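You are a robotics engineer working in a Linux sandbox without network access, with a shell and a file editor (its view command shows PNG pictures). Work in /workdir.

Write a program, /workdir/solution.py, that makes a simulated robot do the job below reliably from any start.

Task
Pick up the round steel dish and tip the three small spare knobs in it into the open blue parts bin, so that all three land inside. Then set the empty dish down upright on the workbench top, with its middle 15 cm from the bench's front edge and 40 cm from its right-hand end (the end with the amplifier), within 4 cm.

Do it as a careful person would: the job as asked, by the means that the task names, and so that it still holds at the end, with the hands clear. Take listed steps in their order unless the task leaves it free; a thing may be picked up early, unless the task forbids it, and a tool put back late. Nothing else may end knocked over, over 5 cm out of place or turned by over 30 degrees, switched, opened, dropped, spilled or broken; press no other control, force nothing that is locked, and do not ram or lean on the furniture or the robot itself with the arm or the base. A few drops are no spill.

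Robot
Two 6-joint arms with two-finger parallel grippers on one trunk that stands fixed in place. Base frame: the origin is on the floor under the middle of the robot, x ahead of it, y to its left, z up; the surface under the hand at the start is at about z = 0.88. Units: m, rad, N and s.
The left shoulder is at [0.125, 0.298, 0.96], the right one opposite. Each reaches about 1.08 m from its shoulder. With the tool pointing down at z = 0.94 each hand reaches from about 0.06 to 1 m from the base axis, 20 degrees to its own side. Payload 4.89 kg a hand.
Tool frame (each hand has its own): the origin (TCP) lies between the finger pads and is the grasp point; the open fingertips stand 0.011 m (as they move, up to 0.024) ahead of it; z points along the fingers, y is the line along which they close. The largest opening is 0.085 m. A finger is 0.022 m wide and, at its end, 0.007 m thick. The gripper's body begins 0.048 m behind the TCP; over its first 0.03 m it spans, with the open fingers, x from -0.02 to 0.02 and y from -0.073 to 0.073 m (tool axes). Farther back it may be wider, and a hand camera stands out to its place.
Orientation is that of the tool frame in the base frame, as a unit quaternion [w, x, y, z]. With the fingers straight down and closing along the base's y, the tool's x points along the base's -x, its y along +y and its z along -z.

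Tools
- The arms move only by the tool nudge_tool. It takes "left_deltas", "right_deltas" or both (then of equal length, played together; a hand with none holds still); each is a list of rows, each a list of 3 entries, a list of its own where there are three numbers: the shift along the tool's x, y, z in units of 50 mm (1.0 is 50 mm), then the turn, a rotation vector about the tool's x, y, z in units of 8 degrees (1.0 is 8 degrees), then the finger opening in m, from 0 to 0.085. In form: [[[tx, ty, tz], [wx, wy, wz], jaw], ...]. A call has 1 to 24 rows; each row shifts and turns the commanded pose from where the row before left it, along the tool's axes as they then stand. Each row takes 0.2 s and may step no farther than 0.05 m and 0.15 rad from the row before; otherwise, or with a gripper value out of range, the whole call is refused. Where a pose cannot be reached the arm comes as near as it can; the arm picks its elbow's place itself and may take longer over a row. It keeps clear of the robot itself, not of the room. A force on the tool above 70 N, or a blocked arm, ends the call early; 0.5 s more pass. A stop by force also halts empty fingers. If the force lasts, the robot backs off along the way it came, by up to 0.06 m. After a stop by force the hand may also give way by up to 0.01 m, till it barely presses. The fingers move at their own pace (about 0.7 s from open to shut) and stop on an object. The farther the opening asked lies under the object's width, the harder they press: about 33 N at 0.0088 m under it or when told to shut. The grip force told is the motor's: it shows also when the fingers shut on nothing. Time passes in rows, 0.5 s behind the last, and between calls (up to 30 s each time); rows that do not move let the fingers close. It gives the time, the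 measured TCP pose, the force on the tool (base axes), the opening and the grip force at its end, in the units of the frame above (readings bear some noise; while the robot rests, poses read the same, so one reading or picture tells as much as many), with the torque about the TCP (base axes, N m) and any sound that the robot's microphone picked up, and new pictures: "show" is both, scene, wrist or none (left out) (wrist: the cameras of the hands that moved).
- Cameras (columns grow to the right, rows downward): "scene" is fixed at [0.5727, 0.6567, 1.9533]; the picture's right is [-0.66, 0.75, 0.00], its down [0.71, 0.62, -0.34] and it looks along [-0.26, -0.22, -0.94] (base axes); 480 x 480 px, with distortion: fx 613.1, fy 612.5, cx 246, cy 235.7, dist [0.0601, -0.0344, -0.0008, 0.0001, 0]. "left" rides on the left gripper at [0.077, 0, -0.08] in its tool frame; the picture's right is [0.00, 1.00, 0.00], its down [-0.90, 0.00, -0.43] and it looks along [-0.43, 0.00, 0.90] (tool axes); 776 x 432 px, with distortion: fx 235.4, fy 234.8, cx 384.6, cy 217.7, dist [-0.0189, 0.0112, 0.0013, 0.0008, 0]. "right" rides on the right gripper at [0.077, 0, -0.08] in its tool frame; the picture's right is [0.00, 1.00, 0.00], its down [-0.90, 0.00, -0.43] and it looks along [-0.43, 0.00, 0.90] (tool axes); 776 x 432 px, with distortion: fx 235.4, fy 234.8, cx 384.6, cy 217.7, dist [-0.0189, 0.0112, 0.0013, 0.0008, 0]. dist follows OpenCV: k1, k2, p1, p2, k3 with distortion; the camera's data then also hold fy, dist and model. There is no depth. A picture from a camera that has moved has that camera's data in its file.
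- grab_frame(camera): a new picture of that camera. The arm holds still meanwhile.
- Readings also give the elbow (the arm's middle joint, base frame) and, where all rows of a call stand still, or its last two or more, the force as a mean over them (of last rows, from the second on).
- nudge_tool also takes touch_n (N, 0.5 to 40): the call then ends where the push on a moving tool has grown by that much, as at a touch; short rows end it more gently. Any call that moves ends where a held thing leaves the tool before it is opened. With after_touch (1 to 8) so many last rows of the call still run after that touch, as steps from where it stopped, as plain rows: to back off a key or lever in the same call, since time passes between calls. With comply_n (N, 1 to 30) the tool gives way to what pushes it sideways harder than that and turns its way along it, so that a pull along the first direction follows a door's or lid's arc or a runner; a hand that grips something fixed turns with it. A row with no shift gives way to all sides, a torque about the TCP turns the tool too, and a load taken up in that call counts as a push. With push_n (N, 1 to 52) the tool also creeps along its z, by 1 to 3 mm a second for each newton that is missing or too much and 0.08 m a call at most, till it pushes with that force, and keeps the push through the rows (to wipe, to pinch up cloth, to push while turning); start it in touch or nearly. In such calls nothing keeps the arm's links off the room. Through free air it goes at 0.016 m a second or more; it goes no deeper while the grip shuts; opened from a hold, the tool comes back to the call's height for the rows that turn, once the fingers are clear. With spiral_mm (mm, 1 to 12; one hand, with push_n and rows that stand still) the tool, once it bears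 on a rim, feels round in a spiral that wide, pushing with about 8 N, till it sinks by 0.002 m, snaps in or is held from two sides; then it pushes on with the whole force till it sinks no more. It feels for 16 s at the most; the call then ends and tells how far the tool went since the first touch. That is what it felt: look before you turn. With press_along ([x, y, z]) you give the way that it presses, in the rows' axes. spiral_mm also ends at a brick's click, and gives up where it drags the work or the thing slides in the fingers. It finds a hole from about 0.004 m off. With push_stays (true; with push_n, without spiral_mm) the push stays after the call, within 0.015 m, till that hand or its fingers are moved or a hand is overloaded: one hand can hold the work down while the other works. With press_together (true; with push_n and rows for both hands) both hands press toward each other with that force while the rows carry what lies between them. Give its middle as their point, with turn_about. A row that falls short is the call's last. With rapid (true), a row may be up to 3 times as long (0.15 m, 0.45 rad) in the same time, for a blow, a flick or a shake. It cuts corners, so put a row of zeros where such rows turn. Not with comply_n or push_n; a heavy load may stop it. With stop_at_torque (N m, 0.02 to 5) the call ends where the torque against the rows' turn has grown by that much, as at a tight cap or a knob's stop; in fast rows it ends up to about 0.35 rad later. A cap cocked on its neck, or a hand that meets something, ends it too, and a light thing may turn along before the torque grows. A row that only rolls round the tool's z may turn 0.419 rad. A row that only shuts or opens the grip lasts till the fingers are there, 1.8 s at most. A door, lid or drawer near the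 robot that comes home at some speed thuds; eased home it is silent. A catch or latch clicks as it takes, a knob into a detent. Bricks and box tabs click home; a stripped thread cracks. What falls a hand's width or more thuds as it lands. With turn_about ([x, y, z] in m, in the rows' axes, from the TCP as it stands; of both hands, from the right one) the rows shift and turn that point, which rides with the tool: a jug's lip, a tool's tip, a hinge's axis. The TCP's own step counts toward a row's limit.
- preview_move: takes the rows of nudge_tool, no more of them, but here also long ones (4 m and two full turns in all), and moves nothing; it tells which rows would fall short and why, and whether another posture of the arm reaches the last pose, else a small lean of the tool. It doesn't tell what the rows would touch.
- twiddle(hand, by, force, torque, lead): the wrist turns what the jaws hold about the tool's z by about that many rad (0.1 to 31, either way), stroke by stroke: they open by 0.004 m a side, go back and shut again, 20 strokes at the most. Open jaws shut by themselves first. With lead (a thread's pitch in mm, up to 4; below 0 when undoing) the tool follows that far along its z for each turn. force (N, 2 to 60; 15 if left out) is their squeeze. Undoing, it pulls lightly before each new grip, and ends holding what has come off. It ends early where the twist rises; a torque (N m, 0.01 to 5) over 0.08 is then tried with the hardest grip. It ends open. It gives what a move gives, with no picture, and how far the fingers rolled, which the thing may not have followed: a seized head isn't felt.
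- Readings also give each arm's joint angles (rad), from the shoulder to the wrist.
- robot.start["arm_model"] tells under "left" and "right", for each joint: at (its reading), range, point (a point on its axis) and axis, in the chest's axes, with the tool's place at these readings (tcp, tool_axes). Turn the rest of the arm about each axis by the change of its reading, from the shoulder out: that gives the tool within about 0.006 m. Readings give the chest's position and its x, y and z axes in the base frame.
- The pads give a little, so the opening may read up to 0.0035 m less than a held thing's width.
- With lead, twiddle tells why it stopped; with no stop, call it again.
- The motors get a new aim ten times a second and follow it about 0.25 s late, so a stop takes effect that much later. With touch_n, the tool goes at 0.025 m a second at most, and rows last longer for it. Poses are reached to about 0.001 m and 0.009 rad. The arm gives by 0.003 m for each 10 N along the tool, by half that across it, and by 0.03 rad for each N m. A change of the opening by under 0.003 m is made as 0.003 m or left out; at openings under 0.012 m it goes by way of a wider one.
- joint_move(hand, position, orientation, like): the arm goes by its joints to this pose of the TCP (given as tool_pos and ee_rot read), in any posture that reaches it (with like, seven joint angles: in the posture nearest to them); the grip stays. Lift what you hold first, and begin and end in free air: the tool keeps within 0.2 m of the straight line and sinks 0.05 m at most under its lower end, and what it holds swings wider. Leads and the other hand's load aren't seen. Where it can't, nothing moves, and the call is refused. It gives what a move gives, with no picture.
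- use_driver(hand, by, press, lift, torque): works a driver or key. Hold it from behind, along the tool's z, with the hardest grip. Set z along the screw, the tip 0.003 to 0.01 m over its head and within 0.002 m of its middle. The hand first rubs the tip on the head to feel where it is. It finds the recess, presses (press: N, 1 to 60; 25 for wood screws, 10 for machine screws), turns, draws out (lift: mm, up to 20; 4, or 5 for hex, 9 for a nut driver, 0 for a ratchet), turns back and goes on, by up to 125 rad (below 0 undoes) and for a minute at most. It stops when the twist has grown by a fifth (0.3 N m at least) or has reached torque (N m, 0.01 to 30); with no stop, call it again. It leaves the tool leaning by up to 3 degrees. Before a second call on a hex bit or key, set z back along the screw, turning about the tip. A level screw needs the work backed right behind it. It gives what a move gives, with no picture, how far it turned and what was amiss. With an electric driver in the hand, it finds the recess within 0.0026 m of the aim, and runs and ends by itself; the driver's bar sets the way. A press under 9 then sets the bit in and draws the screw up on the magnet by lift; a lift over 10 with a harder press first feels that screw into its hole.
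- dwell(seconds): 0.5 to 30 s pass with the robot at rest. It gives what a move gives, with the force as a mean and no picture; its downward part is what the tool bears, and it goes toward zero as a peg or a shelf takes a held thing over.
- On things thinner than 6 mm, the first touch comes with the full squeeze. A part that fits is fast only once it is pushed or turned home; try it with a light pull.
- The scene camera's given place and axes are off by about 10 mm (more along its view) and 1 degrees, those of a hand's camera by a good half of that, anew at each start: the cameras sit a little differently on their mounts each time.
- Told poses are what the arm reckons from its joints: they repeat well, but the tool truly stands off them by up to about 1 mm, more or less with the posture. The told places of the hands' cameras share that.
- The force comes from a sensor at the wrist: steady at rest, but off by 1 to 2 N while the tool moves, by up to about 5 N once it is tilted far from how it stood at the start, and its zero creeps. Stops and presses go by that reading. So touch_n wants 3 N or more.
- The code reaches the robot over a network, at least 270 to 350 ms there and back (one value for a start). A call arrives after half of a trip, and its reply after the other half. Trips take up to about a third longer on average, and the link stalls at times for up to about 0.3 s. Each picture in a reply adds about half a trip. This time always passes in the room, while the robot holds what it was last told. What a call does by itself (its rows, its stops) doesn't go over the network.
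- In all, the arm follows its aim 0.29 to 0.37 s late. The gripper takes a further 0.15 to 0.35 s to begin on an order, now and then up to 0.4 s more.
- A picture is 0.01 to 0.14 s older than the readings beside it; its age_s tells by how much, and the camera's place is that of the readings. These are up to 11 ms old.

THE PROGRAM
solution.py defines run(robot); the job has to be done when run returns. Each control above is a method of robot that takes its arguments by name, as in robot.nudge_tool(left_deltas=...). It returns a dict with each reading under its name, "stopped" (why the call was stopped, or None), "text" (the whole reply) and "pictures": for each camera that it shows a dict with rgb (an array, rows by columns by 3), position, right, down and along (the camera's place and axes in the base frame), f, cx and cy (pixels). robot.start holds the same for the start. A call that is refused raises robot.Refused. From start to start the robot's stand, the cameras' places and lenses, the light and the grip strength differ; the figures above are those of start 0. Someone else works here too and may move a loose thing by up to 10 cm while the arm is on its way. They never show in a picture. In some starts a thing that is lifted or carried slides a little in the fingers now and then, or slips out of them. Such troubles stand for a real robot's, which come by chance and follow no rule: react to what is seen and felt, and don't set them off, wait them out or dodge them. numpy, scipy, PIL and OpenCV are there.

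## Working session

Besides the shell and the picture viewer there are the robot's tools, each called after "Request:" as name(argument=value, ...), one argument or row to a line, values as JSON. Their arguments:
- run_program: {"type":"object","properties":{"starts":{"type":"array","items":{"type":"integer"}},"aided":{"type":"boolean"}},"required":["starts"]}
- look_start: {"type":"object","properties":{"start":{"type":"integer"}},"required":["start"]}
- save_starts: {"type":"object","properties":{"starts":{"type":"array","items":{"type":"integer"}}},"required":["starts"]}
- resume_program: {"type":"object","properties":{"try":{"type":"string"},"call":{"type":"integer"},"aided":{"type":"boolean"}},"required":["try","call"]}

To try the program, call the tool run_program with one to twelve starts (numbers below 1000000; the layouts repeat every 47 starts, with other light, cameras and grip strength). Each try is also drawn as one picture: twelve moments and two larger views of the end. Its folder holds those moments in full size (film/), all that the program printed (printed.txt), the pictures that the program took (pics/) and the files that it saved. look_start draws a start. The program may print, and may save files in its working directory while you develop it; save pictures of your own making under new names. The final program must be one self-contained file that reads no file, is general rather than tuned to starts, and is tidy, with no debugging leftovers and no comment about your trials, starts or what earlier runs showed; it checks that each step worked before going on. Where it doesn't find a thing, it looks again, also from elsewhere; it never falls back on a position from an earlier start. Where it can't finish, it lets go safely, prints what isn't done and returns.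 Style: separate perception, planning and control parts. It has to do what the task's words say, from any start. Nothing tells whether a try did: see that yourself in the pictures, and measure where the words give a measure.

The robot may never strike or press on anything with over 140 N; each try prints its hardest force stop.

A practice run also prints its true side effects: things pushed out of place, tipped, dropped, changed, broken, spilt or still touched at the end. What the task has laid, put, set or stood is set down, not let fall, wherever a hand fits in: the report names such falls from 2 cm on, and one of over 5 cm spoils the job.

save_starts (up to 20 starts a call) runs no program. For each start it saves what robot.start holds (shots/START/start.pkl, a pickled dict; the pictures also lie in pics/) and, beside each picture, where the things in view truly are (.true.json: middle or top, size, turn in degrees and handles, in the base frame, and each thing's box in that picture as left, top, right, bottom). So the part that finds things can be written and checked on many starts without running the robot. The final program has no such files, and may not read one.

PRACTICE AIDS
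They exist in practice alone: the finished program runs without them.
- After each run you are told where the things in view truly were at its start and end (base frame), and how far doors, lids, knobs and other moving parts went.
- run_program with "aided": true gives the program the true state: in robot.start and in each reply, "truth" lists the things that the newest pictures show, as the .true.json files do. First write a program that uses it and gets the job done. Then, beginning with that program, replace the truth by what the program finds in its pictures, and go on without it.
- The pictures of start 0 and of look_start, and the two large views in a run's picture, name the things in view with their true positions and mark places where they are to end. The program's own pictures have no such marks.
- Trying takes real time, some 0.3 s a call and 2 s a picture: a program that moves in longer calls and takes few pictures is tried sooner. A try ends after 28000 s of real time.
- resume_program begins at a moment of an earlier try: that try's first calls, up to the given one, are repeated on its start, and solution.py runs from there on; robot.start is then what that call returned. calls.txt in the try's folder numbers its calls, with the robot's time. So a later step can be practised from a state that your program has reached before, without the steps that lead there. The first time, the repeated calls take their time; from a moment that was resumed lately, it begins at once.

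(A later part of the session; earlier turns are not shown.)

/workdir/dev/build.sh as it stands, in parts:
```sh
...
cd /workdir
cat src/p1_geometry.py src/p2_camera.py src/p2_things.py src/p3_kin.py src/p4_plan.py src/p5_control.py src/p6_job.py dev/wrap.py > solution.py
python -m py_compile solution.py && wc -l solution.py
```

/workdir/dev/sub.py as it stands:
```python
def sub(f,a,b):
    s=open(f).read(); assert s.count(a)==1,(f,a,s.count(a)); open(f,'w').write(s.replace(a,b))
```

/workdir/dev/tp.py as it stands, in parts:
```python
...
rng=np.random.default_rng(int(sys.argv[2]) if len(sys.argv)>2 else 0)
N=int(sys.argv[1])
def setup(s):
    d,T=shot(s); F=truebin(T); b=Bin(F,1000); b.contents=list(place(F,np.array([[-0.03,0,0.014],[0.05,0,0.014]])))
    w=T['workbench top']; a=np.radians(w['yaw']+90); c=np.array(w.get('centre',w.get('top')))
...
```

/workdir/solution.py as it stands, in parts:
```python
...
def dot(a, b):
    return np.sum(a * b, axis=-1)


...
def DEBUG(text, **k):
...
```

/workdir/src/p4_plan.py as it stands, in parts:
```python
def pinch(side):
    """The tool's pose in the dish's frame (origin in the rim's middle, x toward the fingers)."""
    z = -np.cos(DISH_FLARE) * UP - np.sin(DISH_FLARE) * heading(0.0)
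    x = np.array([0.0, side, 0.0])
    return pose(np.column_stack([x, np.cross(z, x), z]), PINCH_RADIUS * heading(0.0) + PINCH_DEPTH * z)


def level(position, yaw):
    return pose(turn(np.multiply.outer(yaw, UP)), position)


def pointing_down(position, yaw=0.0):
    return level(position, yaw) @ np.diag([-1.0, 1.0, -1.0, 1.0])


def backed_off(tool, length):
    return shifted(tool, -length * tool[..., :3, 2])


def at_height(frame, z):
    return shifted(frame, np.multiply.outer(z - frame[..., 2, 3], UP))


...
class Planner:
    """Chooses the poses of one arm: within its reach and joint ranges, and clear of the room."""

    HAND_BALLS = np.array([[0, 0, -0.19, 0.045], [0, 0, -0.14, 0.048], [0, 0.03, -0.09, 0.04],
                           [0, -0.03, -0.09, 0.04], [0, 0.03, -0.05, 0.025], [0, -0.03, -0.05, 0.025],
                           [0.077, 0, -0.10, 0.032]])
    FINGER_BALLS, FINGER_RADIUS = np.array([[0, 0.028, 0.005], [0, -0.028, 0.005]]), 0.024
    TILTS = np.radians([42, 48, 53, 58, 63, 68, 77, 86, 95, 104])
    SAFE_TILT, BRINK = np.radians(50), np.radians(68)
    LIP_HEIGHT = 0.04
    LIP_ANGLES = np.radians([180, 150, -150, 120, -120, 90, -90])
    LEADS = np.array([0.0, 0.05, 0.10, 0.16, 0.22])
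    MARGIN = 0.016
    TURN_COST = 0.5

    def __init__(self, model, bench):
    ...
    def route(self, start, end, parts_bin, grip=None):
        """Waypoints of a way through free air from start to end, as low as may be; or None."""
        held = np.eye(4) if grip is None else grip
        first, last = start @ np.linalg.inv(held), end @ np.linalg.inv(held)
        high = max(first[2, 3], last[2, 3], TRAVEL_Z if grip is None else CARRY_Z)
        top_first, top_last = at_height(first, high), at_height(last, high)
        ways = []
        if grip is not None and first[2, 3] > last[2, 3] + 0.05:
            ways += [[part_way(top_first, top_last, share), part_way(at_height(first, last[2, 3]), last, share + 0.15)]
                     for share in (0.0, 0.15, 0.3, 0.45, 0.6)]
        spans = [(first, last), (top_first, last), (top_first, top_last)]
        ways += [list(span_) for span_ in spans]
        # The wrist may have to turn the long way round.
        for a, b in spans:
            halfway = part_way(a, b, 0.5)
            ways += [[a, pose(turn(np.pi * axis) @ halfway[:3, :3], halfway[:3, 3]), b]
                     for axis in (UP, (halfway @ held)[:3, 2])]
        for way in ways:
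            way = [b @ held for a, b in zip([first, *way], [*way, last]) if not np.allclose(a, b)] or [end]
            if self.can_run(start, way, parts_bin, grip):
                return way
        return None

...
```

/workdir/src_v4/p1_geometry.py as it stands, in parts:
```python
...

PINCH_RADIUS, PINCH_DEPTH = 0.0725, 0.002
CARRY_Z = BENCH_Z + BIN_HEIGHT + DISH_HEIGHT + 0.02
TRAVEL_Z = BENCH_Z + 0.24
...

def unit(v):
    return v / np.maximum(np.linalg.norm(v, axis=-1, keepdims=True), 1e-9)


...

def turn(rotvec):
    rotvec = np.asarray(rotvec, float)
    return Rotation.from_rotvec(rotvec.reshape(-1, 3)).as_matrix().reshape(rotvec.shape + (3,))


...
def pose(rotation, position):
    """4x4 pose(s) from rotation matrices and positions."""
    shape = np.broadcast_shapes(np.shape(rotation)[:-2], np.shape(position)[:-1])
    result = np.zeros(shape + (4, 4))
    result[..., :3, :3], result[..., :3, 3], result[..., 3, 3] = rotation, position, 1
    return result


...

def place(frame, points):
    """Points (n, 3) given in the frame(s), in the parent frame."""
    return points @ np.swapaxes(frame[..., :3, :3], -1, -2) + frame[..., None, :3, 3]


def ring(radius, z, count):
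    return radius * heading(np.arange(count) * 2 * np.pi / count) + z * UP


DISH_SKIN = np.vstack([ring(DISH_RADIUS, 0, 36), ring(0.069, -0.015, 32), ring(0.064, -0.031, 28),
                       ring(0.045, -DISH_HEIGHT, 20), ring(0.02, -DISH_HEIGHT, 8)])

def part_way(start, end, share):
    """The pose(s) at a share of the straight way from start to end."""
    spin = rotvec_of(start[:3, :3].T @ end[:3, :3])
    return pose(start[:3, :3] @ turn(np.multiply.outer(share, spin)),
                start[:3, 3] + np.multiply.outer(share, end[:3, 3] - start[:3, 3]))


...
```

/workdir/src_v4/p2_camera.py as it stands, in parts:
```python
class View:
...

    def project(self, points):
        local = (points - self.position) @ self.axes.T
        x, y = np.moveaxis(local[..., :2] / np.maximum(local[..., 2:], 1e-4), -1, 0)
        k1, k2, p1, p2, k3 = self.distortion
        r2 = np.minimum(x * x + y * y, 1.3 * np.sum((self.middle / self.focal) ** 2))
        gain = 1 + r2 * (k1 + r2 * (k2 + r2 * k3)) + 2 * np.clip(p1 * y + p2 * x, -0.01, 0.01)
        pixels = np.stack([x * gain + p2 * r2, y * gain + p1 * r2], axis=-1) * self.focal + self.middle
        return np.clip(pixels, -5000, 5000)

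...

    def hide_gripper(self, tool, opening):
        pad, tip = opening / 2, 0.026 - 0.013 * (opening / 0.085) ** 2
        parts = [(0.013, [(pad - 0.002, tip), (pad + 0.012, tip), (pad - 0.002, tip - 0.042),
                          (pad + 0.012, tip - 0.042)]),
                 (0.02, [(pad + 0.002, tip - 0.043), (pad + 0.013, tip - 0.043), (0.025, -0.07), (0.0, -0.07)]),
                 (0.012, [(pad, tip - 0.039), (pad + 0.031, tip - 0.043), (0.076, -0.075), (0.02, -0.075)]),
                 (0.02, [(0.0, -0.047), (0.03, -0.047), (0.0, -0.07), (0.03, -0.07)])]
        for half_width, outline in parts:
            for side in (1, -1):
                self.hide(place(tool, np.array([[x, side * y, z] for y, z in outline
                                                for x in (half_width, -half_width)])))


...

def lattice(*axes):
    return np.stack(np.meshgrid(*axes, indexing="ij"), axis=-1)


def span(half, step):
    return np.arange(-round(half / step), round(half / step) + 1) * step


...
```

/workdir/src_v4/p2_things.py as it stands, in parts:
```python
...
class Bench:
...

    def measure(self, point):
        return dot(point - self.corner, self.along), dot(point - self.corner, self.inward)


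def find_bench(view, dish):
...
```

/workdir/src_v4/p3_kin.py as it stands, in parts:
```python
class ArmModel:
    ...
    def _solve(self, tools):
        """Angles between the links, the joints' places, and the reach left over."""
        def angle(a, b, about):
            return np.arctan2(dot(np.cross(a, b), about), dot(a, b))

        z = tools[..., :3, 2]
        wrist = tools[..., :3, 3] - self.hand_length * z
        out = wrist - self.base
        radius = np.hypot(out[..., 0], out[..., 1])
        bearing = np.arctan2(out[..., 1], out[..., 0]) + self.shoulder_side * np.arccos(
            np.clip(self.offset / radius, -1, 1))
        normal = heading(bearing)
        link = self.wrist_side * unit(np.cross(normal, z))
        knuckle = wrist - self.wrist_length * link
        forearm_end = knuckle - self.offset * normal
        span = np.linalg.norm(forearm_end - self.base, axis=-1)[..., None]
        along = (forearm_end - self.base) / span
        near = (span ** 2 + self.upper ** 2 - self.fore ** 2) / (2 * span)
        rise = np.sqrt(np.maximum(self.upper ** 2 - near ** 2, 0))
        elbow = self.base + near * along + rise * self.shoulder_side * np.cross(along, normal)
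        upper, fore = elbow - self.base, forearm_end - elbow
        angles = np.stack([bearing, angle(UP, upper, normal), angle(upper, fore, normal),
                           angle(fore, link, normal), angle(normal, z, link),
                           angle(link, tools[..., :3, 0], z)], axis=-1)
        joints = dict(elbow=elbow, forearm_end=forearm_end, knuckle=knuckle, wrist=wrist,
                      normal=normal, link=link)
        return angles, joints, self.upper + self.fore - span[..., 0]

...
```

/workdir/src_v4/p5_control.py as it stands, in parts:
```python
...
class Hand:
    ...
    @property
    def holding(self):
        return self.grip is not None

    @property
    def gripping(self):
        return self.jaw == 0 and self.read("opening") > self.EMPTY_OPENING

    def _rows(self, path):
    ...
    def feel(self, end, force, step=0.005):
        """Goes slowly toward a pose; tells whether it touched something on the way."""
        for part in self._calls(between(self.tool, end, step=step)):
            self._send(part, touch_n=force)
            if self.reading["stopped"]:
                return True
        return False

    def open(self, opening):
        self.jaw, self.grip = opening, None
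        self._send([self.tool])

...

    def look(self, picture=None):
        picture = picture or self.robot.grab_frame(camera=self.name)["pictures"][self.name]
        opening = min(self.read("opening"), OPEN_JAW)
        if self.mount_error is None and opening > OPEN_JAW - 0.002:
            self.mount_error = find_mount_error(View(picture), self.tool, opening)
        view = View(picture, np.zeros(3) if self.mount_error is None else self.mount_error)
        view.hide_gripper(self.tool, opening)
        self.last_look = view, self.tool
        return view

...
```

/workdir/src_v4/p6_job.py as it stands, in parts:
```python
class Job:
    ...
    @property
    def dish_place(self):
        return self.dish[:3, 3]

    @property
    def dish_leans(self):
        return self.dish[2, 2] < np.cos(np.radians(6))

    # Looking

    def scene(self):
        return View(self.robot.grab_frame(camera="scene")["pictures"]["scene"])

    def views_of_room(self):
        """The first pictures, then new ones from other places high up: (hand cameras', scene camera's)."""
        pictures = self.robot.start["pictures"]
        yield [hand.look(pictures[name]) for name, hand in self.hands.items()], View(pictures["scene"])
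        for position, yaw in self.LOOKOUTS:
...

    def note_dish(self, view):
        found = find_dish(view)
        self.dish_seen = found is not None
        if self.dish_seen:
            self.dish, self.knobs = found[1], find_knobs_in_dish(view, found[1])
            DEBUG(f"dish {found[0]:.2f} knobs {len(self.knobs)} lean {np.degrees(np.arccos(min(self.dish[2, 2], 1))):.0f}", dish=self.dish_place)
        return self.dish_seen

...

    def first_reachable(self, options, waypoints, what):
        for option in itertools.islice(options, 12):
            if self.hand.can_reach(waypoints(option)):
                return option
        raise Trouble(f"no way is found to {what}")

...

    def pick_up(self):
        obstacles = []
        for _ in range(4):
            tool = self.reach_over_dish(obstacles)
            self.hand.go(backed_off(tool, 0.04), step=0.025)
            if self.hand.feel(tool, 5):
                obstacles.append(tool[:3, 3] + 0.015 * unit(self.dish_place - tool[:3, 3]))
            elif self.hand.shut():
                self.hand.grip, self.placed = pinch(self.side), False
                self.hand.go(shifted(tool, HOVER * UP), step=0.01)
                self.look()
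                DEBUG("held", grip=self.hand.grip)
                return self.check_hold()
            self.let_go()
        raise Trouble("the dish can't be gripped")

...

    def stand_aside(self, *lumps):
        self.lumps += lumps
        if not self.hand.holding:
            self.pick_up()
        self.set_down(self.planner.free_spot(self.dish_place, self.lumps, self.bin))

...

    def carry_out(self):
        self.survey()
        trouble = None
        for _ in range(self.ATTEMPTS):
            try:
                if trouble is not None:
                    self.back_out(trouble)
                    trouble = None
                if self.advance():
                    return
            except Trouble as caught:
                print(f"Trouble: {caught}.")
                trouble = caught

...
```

```bash
cd /workdir; python - <<'E'
import re
exec(open('dev/sub.py').read())

def cut(file, name):
    """remove a top-level def from a file and return its text"""
    s = open(file).read()
    m = re.search(r'^def %s\(.*?(?=^\S|\Z)' % name, s.replace('\r',''), re.S | re.M)
    # find the end: next top-level statement
    start = s.index('def %s(' % name) if s.startswith('def %s(' % name) else s.index('\ndef %s(' % name) + 1
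    rest = s[start:]
    m = re.search(r'\n\n\n(?=\S)', rest)
    end = start + (m.end() if m else len(rest))
    text = s[start:end].rstrip('\n') + '\n'
    open(file, 'w').write(s[:start] + s[end:])
    return text

moved = [cut('src/p4_plan.py', n) for n in ('level', 'pointing_down', 'backed_off', 'at_height', 'pinch')]
grid = [cut('src/p2_camera.py', n) for n in ('lattice', 'span')]
g = open('src/p1_geometry.py').read()
g = g.replace('def place(frame, points):', '\n\n'.join(moved[:4]) + '\n\ndef place(frame, points):')
g = g.replace('def ring(radius, z, count):', '\n\n'.join(grid) + '\n\ndef ring(radius, z, count):')
g = g.replace('def part_way(start, end, share):', moved[4] + '\n\ndef part_way(start, end, share):')
open('src/p1_geometry.py', 'w').write(g)

sub('src/p3_kin.py', '''        span = np.linalg.norm(forearm_end - self.base, axis=-1)[..., None]
        along = (forearm_end - self.base) / span
        near = (span ** 2 + self.upper ** 2 - self.fore ** 2) / (2 * span)''',
'''        stretch = np.linalg.norm(forearm_end - self.base, axis=-1)[..., None]
        along = (forearm_end - self.base) / stretch
        near = (stretch ** 2 + self.upper ** 2 - self.fore ** 2) / (2 * stretch)''')
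sub('src/p3_kin.py', 'self.fore - span[..., 0]', 'self.fore - stretch[..., 0]')
sub('src/p4_plan.py', '''        spans = [(first, last), (top_first, last), (top_first, top_last)]
        ways += [list(span_) for span_ in spans]
        # The wrist may have to turn the long way round.
        for a, b in spans:''', '''        crossings = [[first, last], [top_first, last], [top_first, top_last]]
        ways += crossings
        # The wrist may have to turn the long way round.
        for a, b in crossings:''')

G = 'src/p1_geometry.py'
sub(G, '''PINCH_RADIUS, PINCH_DEPTH = 0.0725, 0.002
CARRY_Z''', '''# How the hand takes the dish and gets about, and its own sizes.
PINCH_RADIUS, PINCH_DEPTH = 0.0725, 0.002
CARRY_Z''')
sub(G, '''def level(position, yaw):
''', '''def level(position, yaw):
    """Upright frame(s), turned about the vertical."""
''')
sub(G, '''def backed_off(tool, length):
''', '''def backed_off(tool, length):
    """The tool pose(s) drawn back along the fingers."""
''')
sub(G, '''def lattice(*axes):
''', '''def lattice(*axes):
    """Every combination of the axes' values, along a new last axis."""
''')
sub(G, '''def span(half, step):
''', '''def span(half, step):
    """Evenly spaced values from -half to half."""
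''')
sub(G, '''def turn(rotvec):
''', '''def turn(rotvec):
    """Rotation matrices from rotation vectors."""
''')
sub(G, '''DISH_SKIN = ''', '''# Points on the dish's outside, in its own frame (origin in the rim's middle).
DISH_SKIN = ''')
sub(G, '''"""The tool's pose in the dish's frame (origin in the rim's middle, x toward the fingers)."""''',
 '''"""The tool's pose in the dish's frame (x toward the fingers), with the hand's camera on one side or the other."""''')

C = 'src/p2_camera.py'
sub(C, '''    def project(self, points):
''', '''    def project(self, points):
        """The pixels of points in the base frame."""
''')
sub(C, '''    def hide_gripper(self, tool, opening):
''', '''    def hide_gripper(self, tool, opening):
        """Masks the pads, the finger links and the palm; each is a half width and an outline in y and z."""
''')

P = 'src/p4_plan.py'
sub(P, '''    HAND_BALLS = np.array(''', '''    # Balls that hold the hand and its camera: x, y, z in the tool frame, and radius.
    HAND_BALLS = np.array(''')
sub(P, '''    TILTS = np.radians(''', '''    # The dish's tilts through a pour. It is carried at no more than SAFE_TILT; knobs leave it from BRINK on.
    TILTS = np.radians(''')

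H = 'src/p5_control.py'
sub(H, '''    def holding(self):
''', '''    def holding(self):
        """Whether the dish is in the fingers."""
''')
sub(H, '''    def gripping(self):
''', '''    def gripping(self):
        """Whether the shut fingers have anything between them."""
''')
sub(H, '''    def look(self, picture=None):
''', '''    def look(self, picture=None):
        """The hand camera's view, with its mount's error taken out and the gripper masked."""
''')
J = 'src/p6_job.py'
sub(J, '''    def note_dish(self, view):
''', '''    def note_dish(self, view):
        """Takes the standing dish and its knobs from a picture; tells whether it is in it."""
''')
sub(J, '''    def pick_up(self):
''', '''    def pick_up(self):
        """Pinches the dish's wall, lifts it a little and checks the hold."""
''')
sub(J, '''    def stand_aside(self, *lumps):
''', '''    def stand_aside(self, *lumps):
        """Stands the dish on a free place, clear of these small things too."""
''')
sub(J, '''    def carry_out(self):
''', '''    def carry_out(self):
        """Works through the job, going on from wherever a trouble has left it."""
''')
sub(J, '''    def first_reachable(self, options, waypoints, what):
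''', '''    def first_reachable(self, options, waypoints, what):
        """The first of the planner's options that the robot's own preview agrees with."""
''')
E
cat > dev/final.py <<'E'
import re, sys
HEAD = '''"""Tips the spare knobs from the steel dish into the blue bin, then stands the dish at its place on the bench.

One hand pinches the dish's wall, tips it low inside the bin and lowers it onto the bench by feel. Every
place comes from the cameras, and every step is checked by sight or feel before the next one.

Parts: geometry, perception (pictures to things), planning (things to poses), control (poses to moves), the job.
"""
'''
def banner(title): return '\n\n# ' + '-' * 100 + '\n# ' + title + '\n# ' + '-' * 100 + '\n'
def read(n): return re.sub(r'^ *DEBUG\(.*\n', '', open(f'src/{n}.py').read(), flags=re.M).rstrip('\n') + '\n'
g = read('p1_geometry').replace('\n\ndef unit(v):', banner('Geometry') + '\n\ndef unit(v):')
s = (HEAD + g + banner('Perception') + read('p2_camera') + read('p2_things') + banner('Planning') + read('p3_kin') + read('p4_plan')
     + banner('Control') + read('p5_control') + banner('The job') + read('p6_job'))
s = s.replace('    # Looking\n', '    # Looking and checking\n')
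open('solution.py', 'w').write(s)
E
python dev/final.py; python -m py_compile solution.py; wc solution.py; grep -n "DEBUG\|open(\|pickle\|truth" solution.py; awk 'length>120{print FILENAME": "FNR": "length}' solution.py
python - <<'E'
import ast,re,collections
s=open('/workdir/solution.py').read(); t=ast.parse(s)
words=collections.Counter(re.findall(r'[A-Za-z_]\w*',s))
defs=set()
for n in ast.walk(t):
    if isinstance(n,(ast.FunctionDef,ast.ClassDef)): defs.add(n.name)
    if isinstance(n,ast.Name) and isinstance(n.ctx,ast.Store): defs.add(n.id)
    if isinstance(n,ast.Attribute) and isinstance(n.ctx,ast.Store): defs.add(n.attr)
    if isinstance(n,ast.alias): defs.add(n.asname or n.name)
    if isinstance(n,ast.arg): defs.add(n.arg)
print('used once:',[d for d in defs if words[d]<2])
# unused locals
for f in ast.walk(t):
    if isinstance(f,ast.FunctionDef):
        st={n.id for n in ast.walk(f) if isinstance(n,ast.Name) and isinstance(n.ctx,ast.Store)}|{a.arg for a in f.args.args}
        ld={n.id for n in ast.walk(f) if isinstance(n,ast.Name) and isinstance(n.ctx,ast.Load)}
        u=st-ld-{'_','self'}
        if u: print(f.name,u)
import builtins
top={}; exec(compile(s,'s','exec'),top)
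allstore=defs|set(top)|set(dir(builtins))|{h.name for h in ast.walk(t) if isinstance(h,ast.ExceptHandler)}
print('undefined:',{n.id for n in ast.walk(t) if isinstance(n,ast.Name) and n.id not in allstore})
print(re.findall(r'\n{4,}',s))
E
sed -n 1,175p solution.py
```

```text
 1414  8030 72095 solution.py
992:    def open(self, opening):
1227:        self.hand.open(opening)
1308:                self.hand.open(KNOB_JAW)
1348:            self.hand.open(OPEN_JAW)
used once: ['measure']
undefined: set()
[]
"""Tips the spare knobs from the steel dish into the blue bin, then stands the dish at its place on the bench.

One hand pinches the dish's wall, tips it low inside the bin and lowers it onto the bench by feel. Every
place comes from the cameras, and every step is checked by sight or feel before the next one.

Parts: geometry, perception (pictures to things), planning (things to poses), control (poses to moves), the job.
"""
import contextlib
import itertools

import cv2
import numpy as np
from scipy import ndimage
from scipy.spatial.transform import Rotation

GOAL_FROM_RIGHT_END, GOAL_FROM_FRONT, GOAL_TOLERANCE = 0.40, 0.15, 0.04

# Sizes of the things, in metres.
BENCH_Z, BENCH_THICKNESS = 0.88, 0.035
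DISH_RADIUS, DISH_HEIGHT = 0.074, 0.042
DISH_FLOOR_RADIUS, DISH_DEPTH = 0.0615, 0.028
DISH_FLARE = np.radians(20)
BIN_LENGTH, BIN_WIDTH, BIN_HEIGHT, BIN_LOW_END = 0.235, 0.15, 0.125, 0.07
KNOB_RADIUS, KNOB_HEIGHT, KNOB_COUNT = 0.0125, 0.014, 3
RIM_Z = BENCH_Z + DISH_HEIGHT

# How the hand takes the dish and gets about, and its own sizes.
PINCH_RADIUS, PINCH_DEPTH = 0.0725, 0.002
CARRY_Z = BENCH_Z + BIN_HEIGHT + DISH_HEIGHT + 0.02
TRAVEL_Z = BENCH_Z + 0.24
STANDOFF, HOVER = 0.09, 0.03
OPEN_JAW, KNOB_JAW, PINCH_JAW = 0.085, 0.042, 0.03
FINGERTIP, FINGER_WIDTH = 0.025, 0.022
CAMERA_ON_TOOL = np.array([0.077, 0.0, -0.08])

UP = np.array([0.0, 0.0, 1.0])


# ----------------------------------------------------------------------------------------------------
# Geometry
# ----------------------------------------------------------------------------------------------------


def unit(v):
    return v / np.maximum(np.linalg.norm(v, axis=-1, keepdims=True), 1e-9)


def dot(a, b):
    return np.sum(a * b, axis=-1)


def heading(angle):
    """Level unit vector(s) at an angle from the base's x axis."""
    return np.stack([np.cos(angle), np.sin(angle), np.zeros_like(angle, float)], axis=-1)


def wrap(angle):
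    return (angle + np.pi) % (2 * np.pi) - np.pi


def turn(rotvec):
    """Rotation matrices from rotation vectors."""
    rotvec = np.asarray(rotvec, float)
    return Rotation.from_rotvec(rotvec.reshape(-1, 3)).as_matrix().reshape(rotvec.shape + (3,))


def rotvec_of(rotation):
    return Rotation.from_matrix(rotation).as_rotvec()


def distance(a, b):
    return np.linalg.norm(a[:3, 3] - b[:3, 3])


def angle_between(a, b):
    return np.linalg.norm(rotvec_of(a[:3, :3].T @ b[:3, :3]))


def pose(rotation, position):
    """4x4 pose(s) from rotation matrices and positions."""
    shape = np.broadcast_shapes(np.shape(rotation)[:-2], np.shape(position)[:-1])
    result = np.zeros(shape + (4, 4))
    result[..., :3, :3], result[..., :3, 3], result[..., 3, 3] = rotation, position, 1
    return result


def shifted(frame, shift):
    return pose(frame[..., :3, :3], frame[..., :3, 3] + shift)


def level(position, yaw):
    """Upright frame(s), turned about the vertical."""
    return pose(turn(np.multiply.outer(yaw, UP)), position)


def pointing_down(position, yaw=0.0):
    return level(position, yaw) @ np.diag([-1.0, 1.0, -1.0, 1.0])


def backed_off(tool, length):
    """The tool pose(s) drawn back along the fingers."""
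    return shifted(tool, -length * tool[..., :3, 2])


def at_height(frame, z):
    return shifted(frame, np.multiply.outer(z - frame[..., 2, 3], UP))


def place(frame, points):
    """Points (n, 3) given in the frame(s), in the parent frame."""
    return points @ np.swapaxes(frame[..., :3, :3], -1, -2) + frame[..., None, :3, 3]


def lattice(*axes):
    """Every combination of the axes' values, along a new last axis."""
    return np.stack(np.meshgrid(*axes, indexing="ij"), axis=-1)


def span(half, step):
    """Evenly spaced values from -half to half."""
    return np.arange(-round(half / step), round(half / step) + 1) * step


def ring(radius, z, count):
    return radius * heading(np.arange(count) * 2 * np.pi / count) + z * UP


# Points on the dish's outside, in its own frame (origin in the rim's middle).
DISH_SKIN = np.vstack([ring(DISH_RADIUS, 0, 36), ring(0.069, -0.015, 32), ring(0.064, -0.031, 28),
                       ring(0.045, -DISH_HEIGHT, 20), ring(0.02, -DISH_HEIGHT, 8)])


def pinch(side):
    """The tool's pose in the dish's frame (x toward the fingers), with the hand's camera on one side or the other."""
    z = -np.cos(DISH_FLARE) * UP - np.sin(DISH_FLARE) * heading(0.0)
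    x = np.array([0.0, side, 0.0])
    return pose(np.column_stack([x, np.cross(z, x), z]), PINCH_RADIUS * heading(0.0) + PINCH_DEPTH * z)


def part_way(start, end, share):
    """The pose(s) at a share of the straight way from start to end."""
    spin = rotvec_of(start[:3, :3].T @ end[:3, :3])
    return pose(start[:3, :3] @ turn(np.multiply.outer(share, spin)),
                start[:3, 3] + np.multiply.outer(share, end[:3, 3] - start[:3, 3]))


def between(start, end, step=0.04, angle=0.12, eased=False):
    """Poses along the straight way from start (left out) to end."""
    length = max(distance(start, end) / step, angle_between(start, end) / angle)
    count = max(1, int(np.ceil(length * (1.5 if eased else 1.0))))
    share = np.arange(1, count + 1) / count
    return part_way(start, end, share * share * (3 - 2 * share) if eased else share)


def through(start, waypoints, grip=None, **steps):
    """Tool poses from start through all the waypoints; with a grip, it is the held dish that goes straight."""
    grip = np.eye(4) if grip is None else grip
    stops = np.array([start, *waypoints]) @ np.linalg.inv(grip)
    return np.concatenate([between(a, b, **steps) for a, b in zip(stops, stops[1:])]) @ grip


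# ----------------------------------------------------------------------------------------------------
# Perception
# ----------------------------------------------------------------------------------------------------


class View:
    """One picture, with the means to look up points of the room in it."""

    def __init__(self, picture, mount_error=(0, 0, 0)):
        self.axes = np.array([picture["right"], picture["down"], picture["along"]], float)
        self.position = np.array(picture["position"], float) + np.dot(mount_error, self.axes)
        self.focal = np.array([picture["f"], picture.get("fy", picture["f"])])
        self.middle = np.array([picture["cx"], picture["cy"]])
        self.distortion = picture.get("dist", np.zeros(5))
```

```bash
cd /workdir; python - <<'E'
exec(open('dev/sub.py').read())
sub('src/p2_things.py', '''
    def measure(self, point):
        return dot(point - self.corner, self.along), dot(point - self.corner, self.inward)
''', '')
sub('dev/tp.py', "N=int(sys.argv[1])\n", "N=int(sys.argv[1])\nBench.measure=lambda s,p:(dot(p-s.corner,s.along),dot(p-s.corner,s.inward))\n")
E
python dev/final.py; python -m py_compile solution.py; wc -l solution.py; grep -n "class Bench" -A 14 solution.py; python dev/tp.py 1 | cut -c1-160; md5sum solution.py
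```

```text
1411 solution.py
479:class Bench:
480-    """The bench top: its front right corner, the way along its front to the left, and the way inward."""
481-
482-    def __init__(self, x, y, inward_angle):
483-        self.corner = np.array([x, y, BENCH_Z])
484-        self.inward, self.along = heading(inward_angle), heading(inward_angle + np.pi / 2)
485-
486-    def spot(self, from_right_end, from_front):
487-        return self.corner + from_right_end * self.along + from_front * self.inward
488-
489-
490-def find_bench(view, dish):
491-    """The bench's corner, from the two edges where its wood ends: (score, bench); or None."""
492-    def wood_edge(starts, inward, along, stations, gap):
493-        from_outside = dot(view.position - starts, inward) < 0
0  side 1 pinch 50 2 turn 56 lip [-40. -15.] lead 37 h [157 117  85  80  75  69  56  47  45  64] psi -75 phi -150 place (3, 53) 1.3 0.0 0.0
3  side -1 pinch -80 2 turn 37 lip [-20.  15.] lead 37 h [157 117  85  80  75  69  56  40  45  54] psi 75 phi 150 place (3, 60) 1.4 0.0 0.0
1  side -1 pinch -175 1 turn 44 lip [-20.  20.] lead 106 h [157 117  79  58  47  40  40  40  43  52] psi 90 phi -150 place (3, 31) 1.4 0.0 0.0
2  side -1 pinch -175 2 turn 38 lip [-20.  20.] lead 37 h [157 117  68  58  47  40  40  40  43  52] psi 90 phi -150 place (3, 40) 1.3 0.0 0.0
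4  side -1 pinch -175 2 turn 37 lip [-20.  20.] lead 37 h [157 117  68  58  47  40  40  40  43  52] psi 90 phi -150 place (3, 40) 1.3 0.0 0.0
ca0bd997ec8d5cb5e70da3f8291e7ec6  solution.py
```

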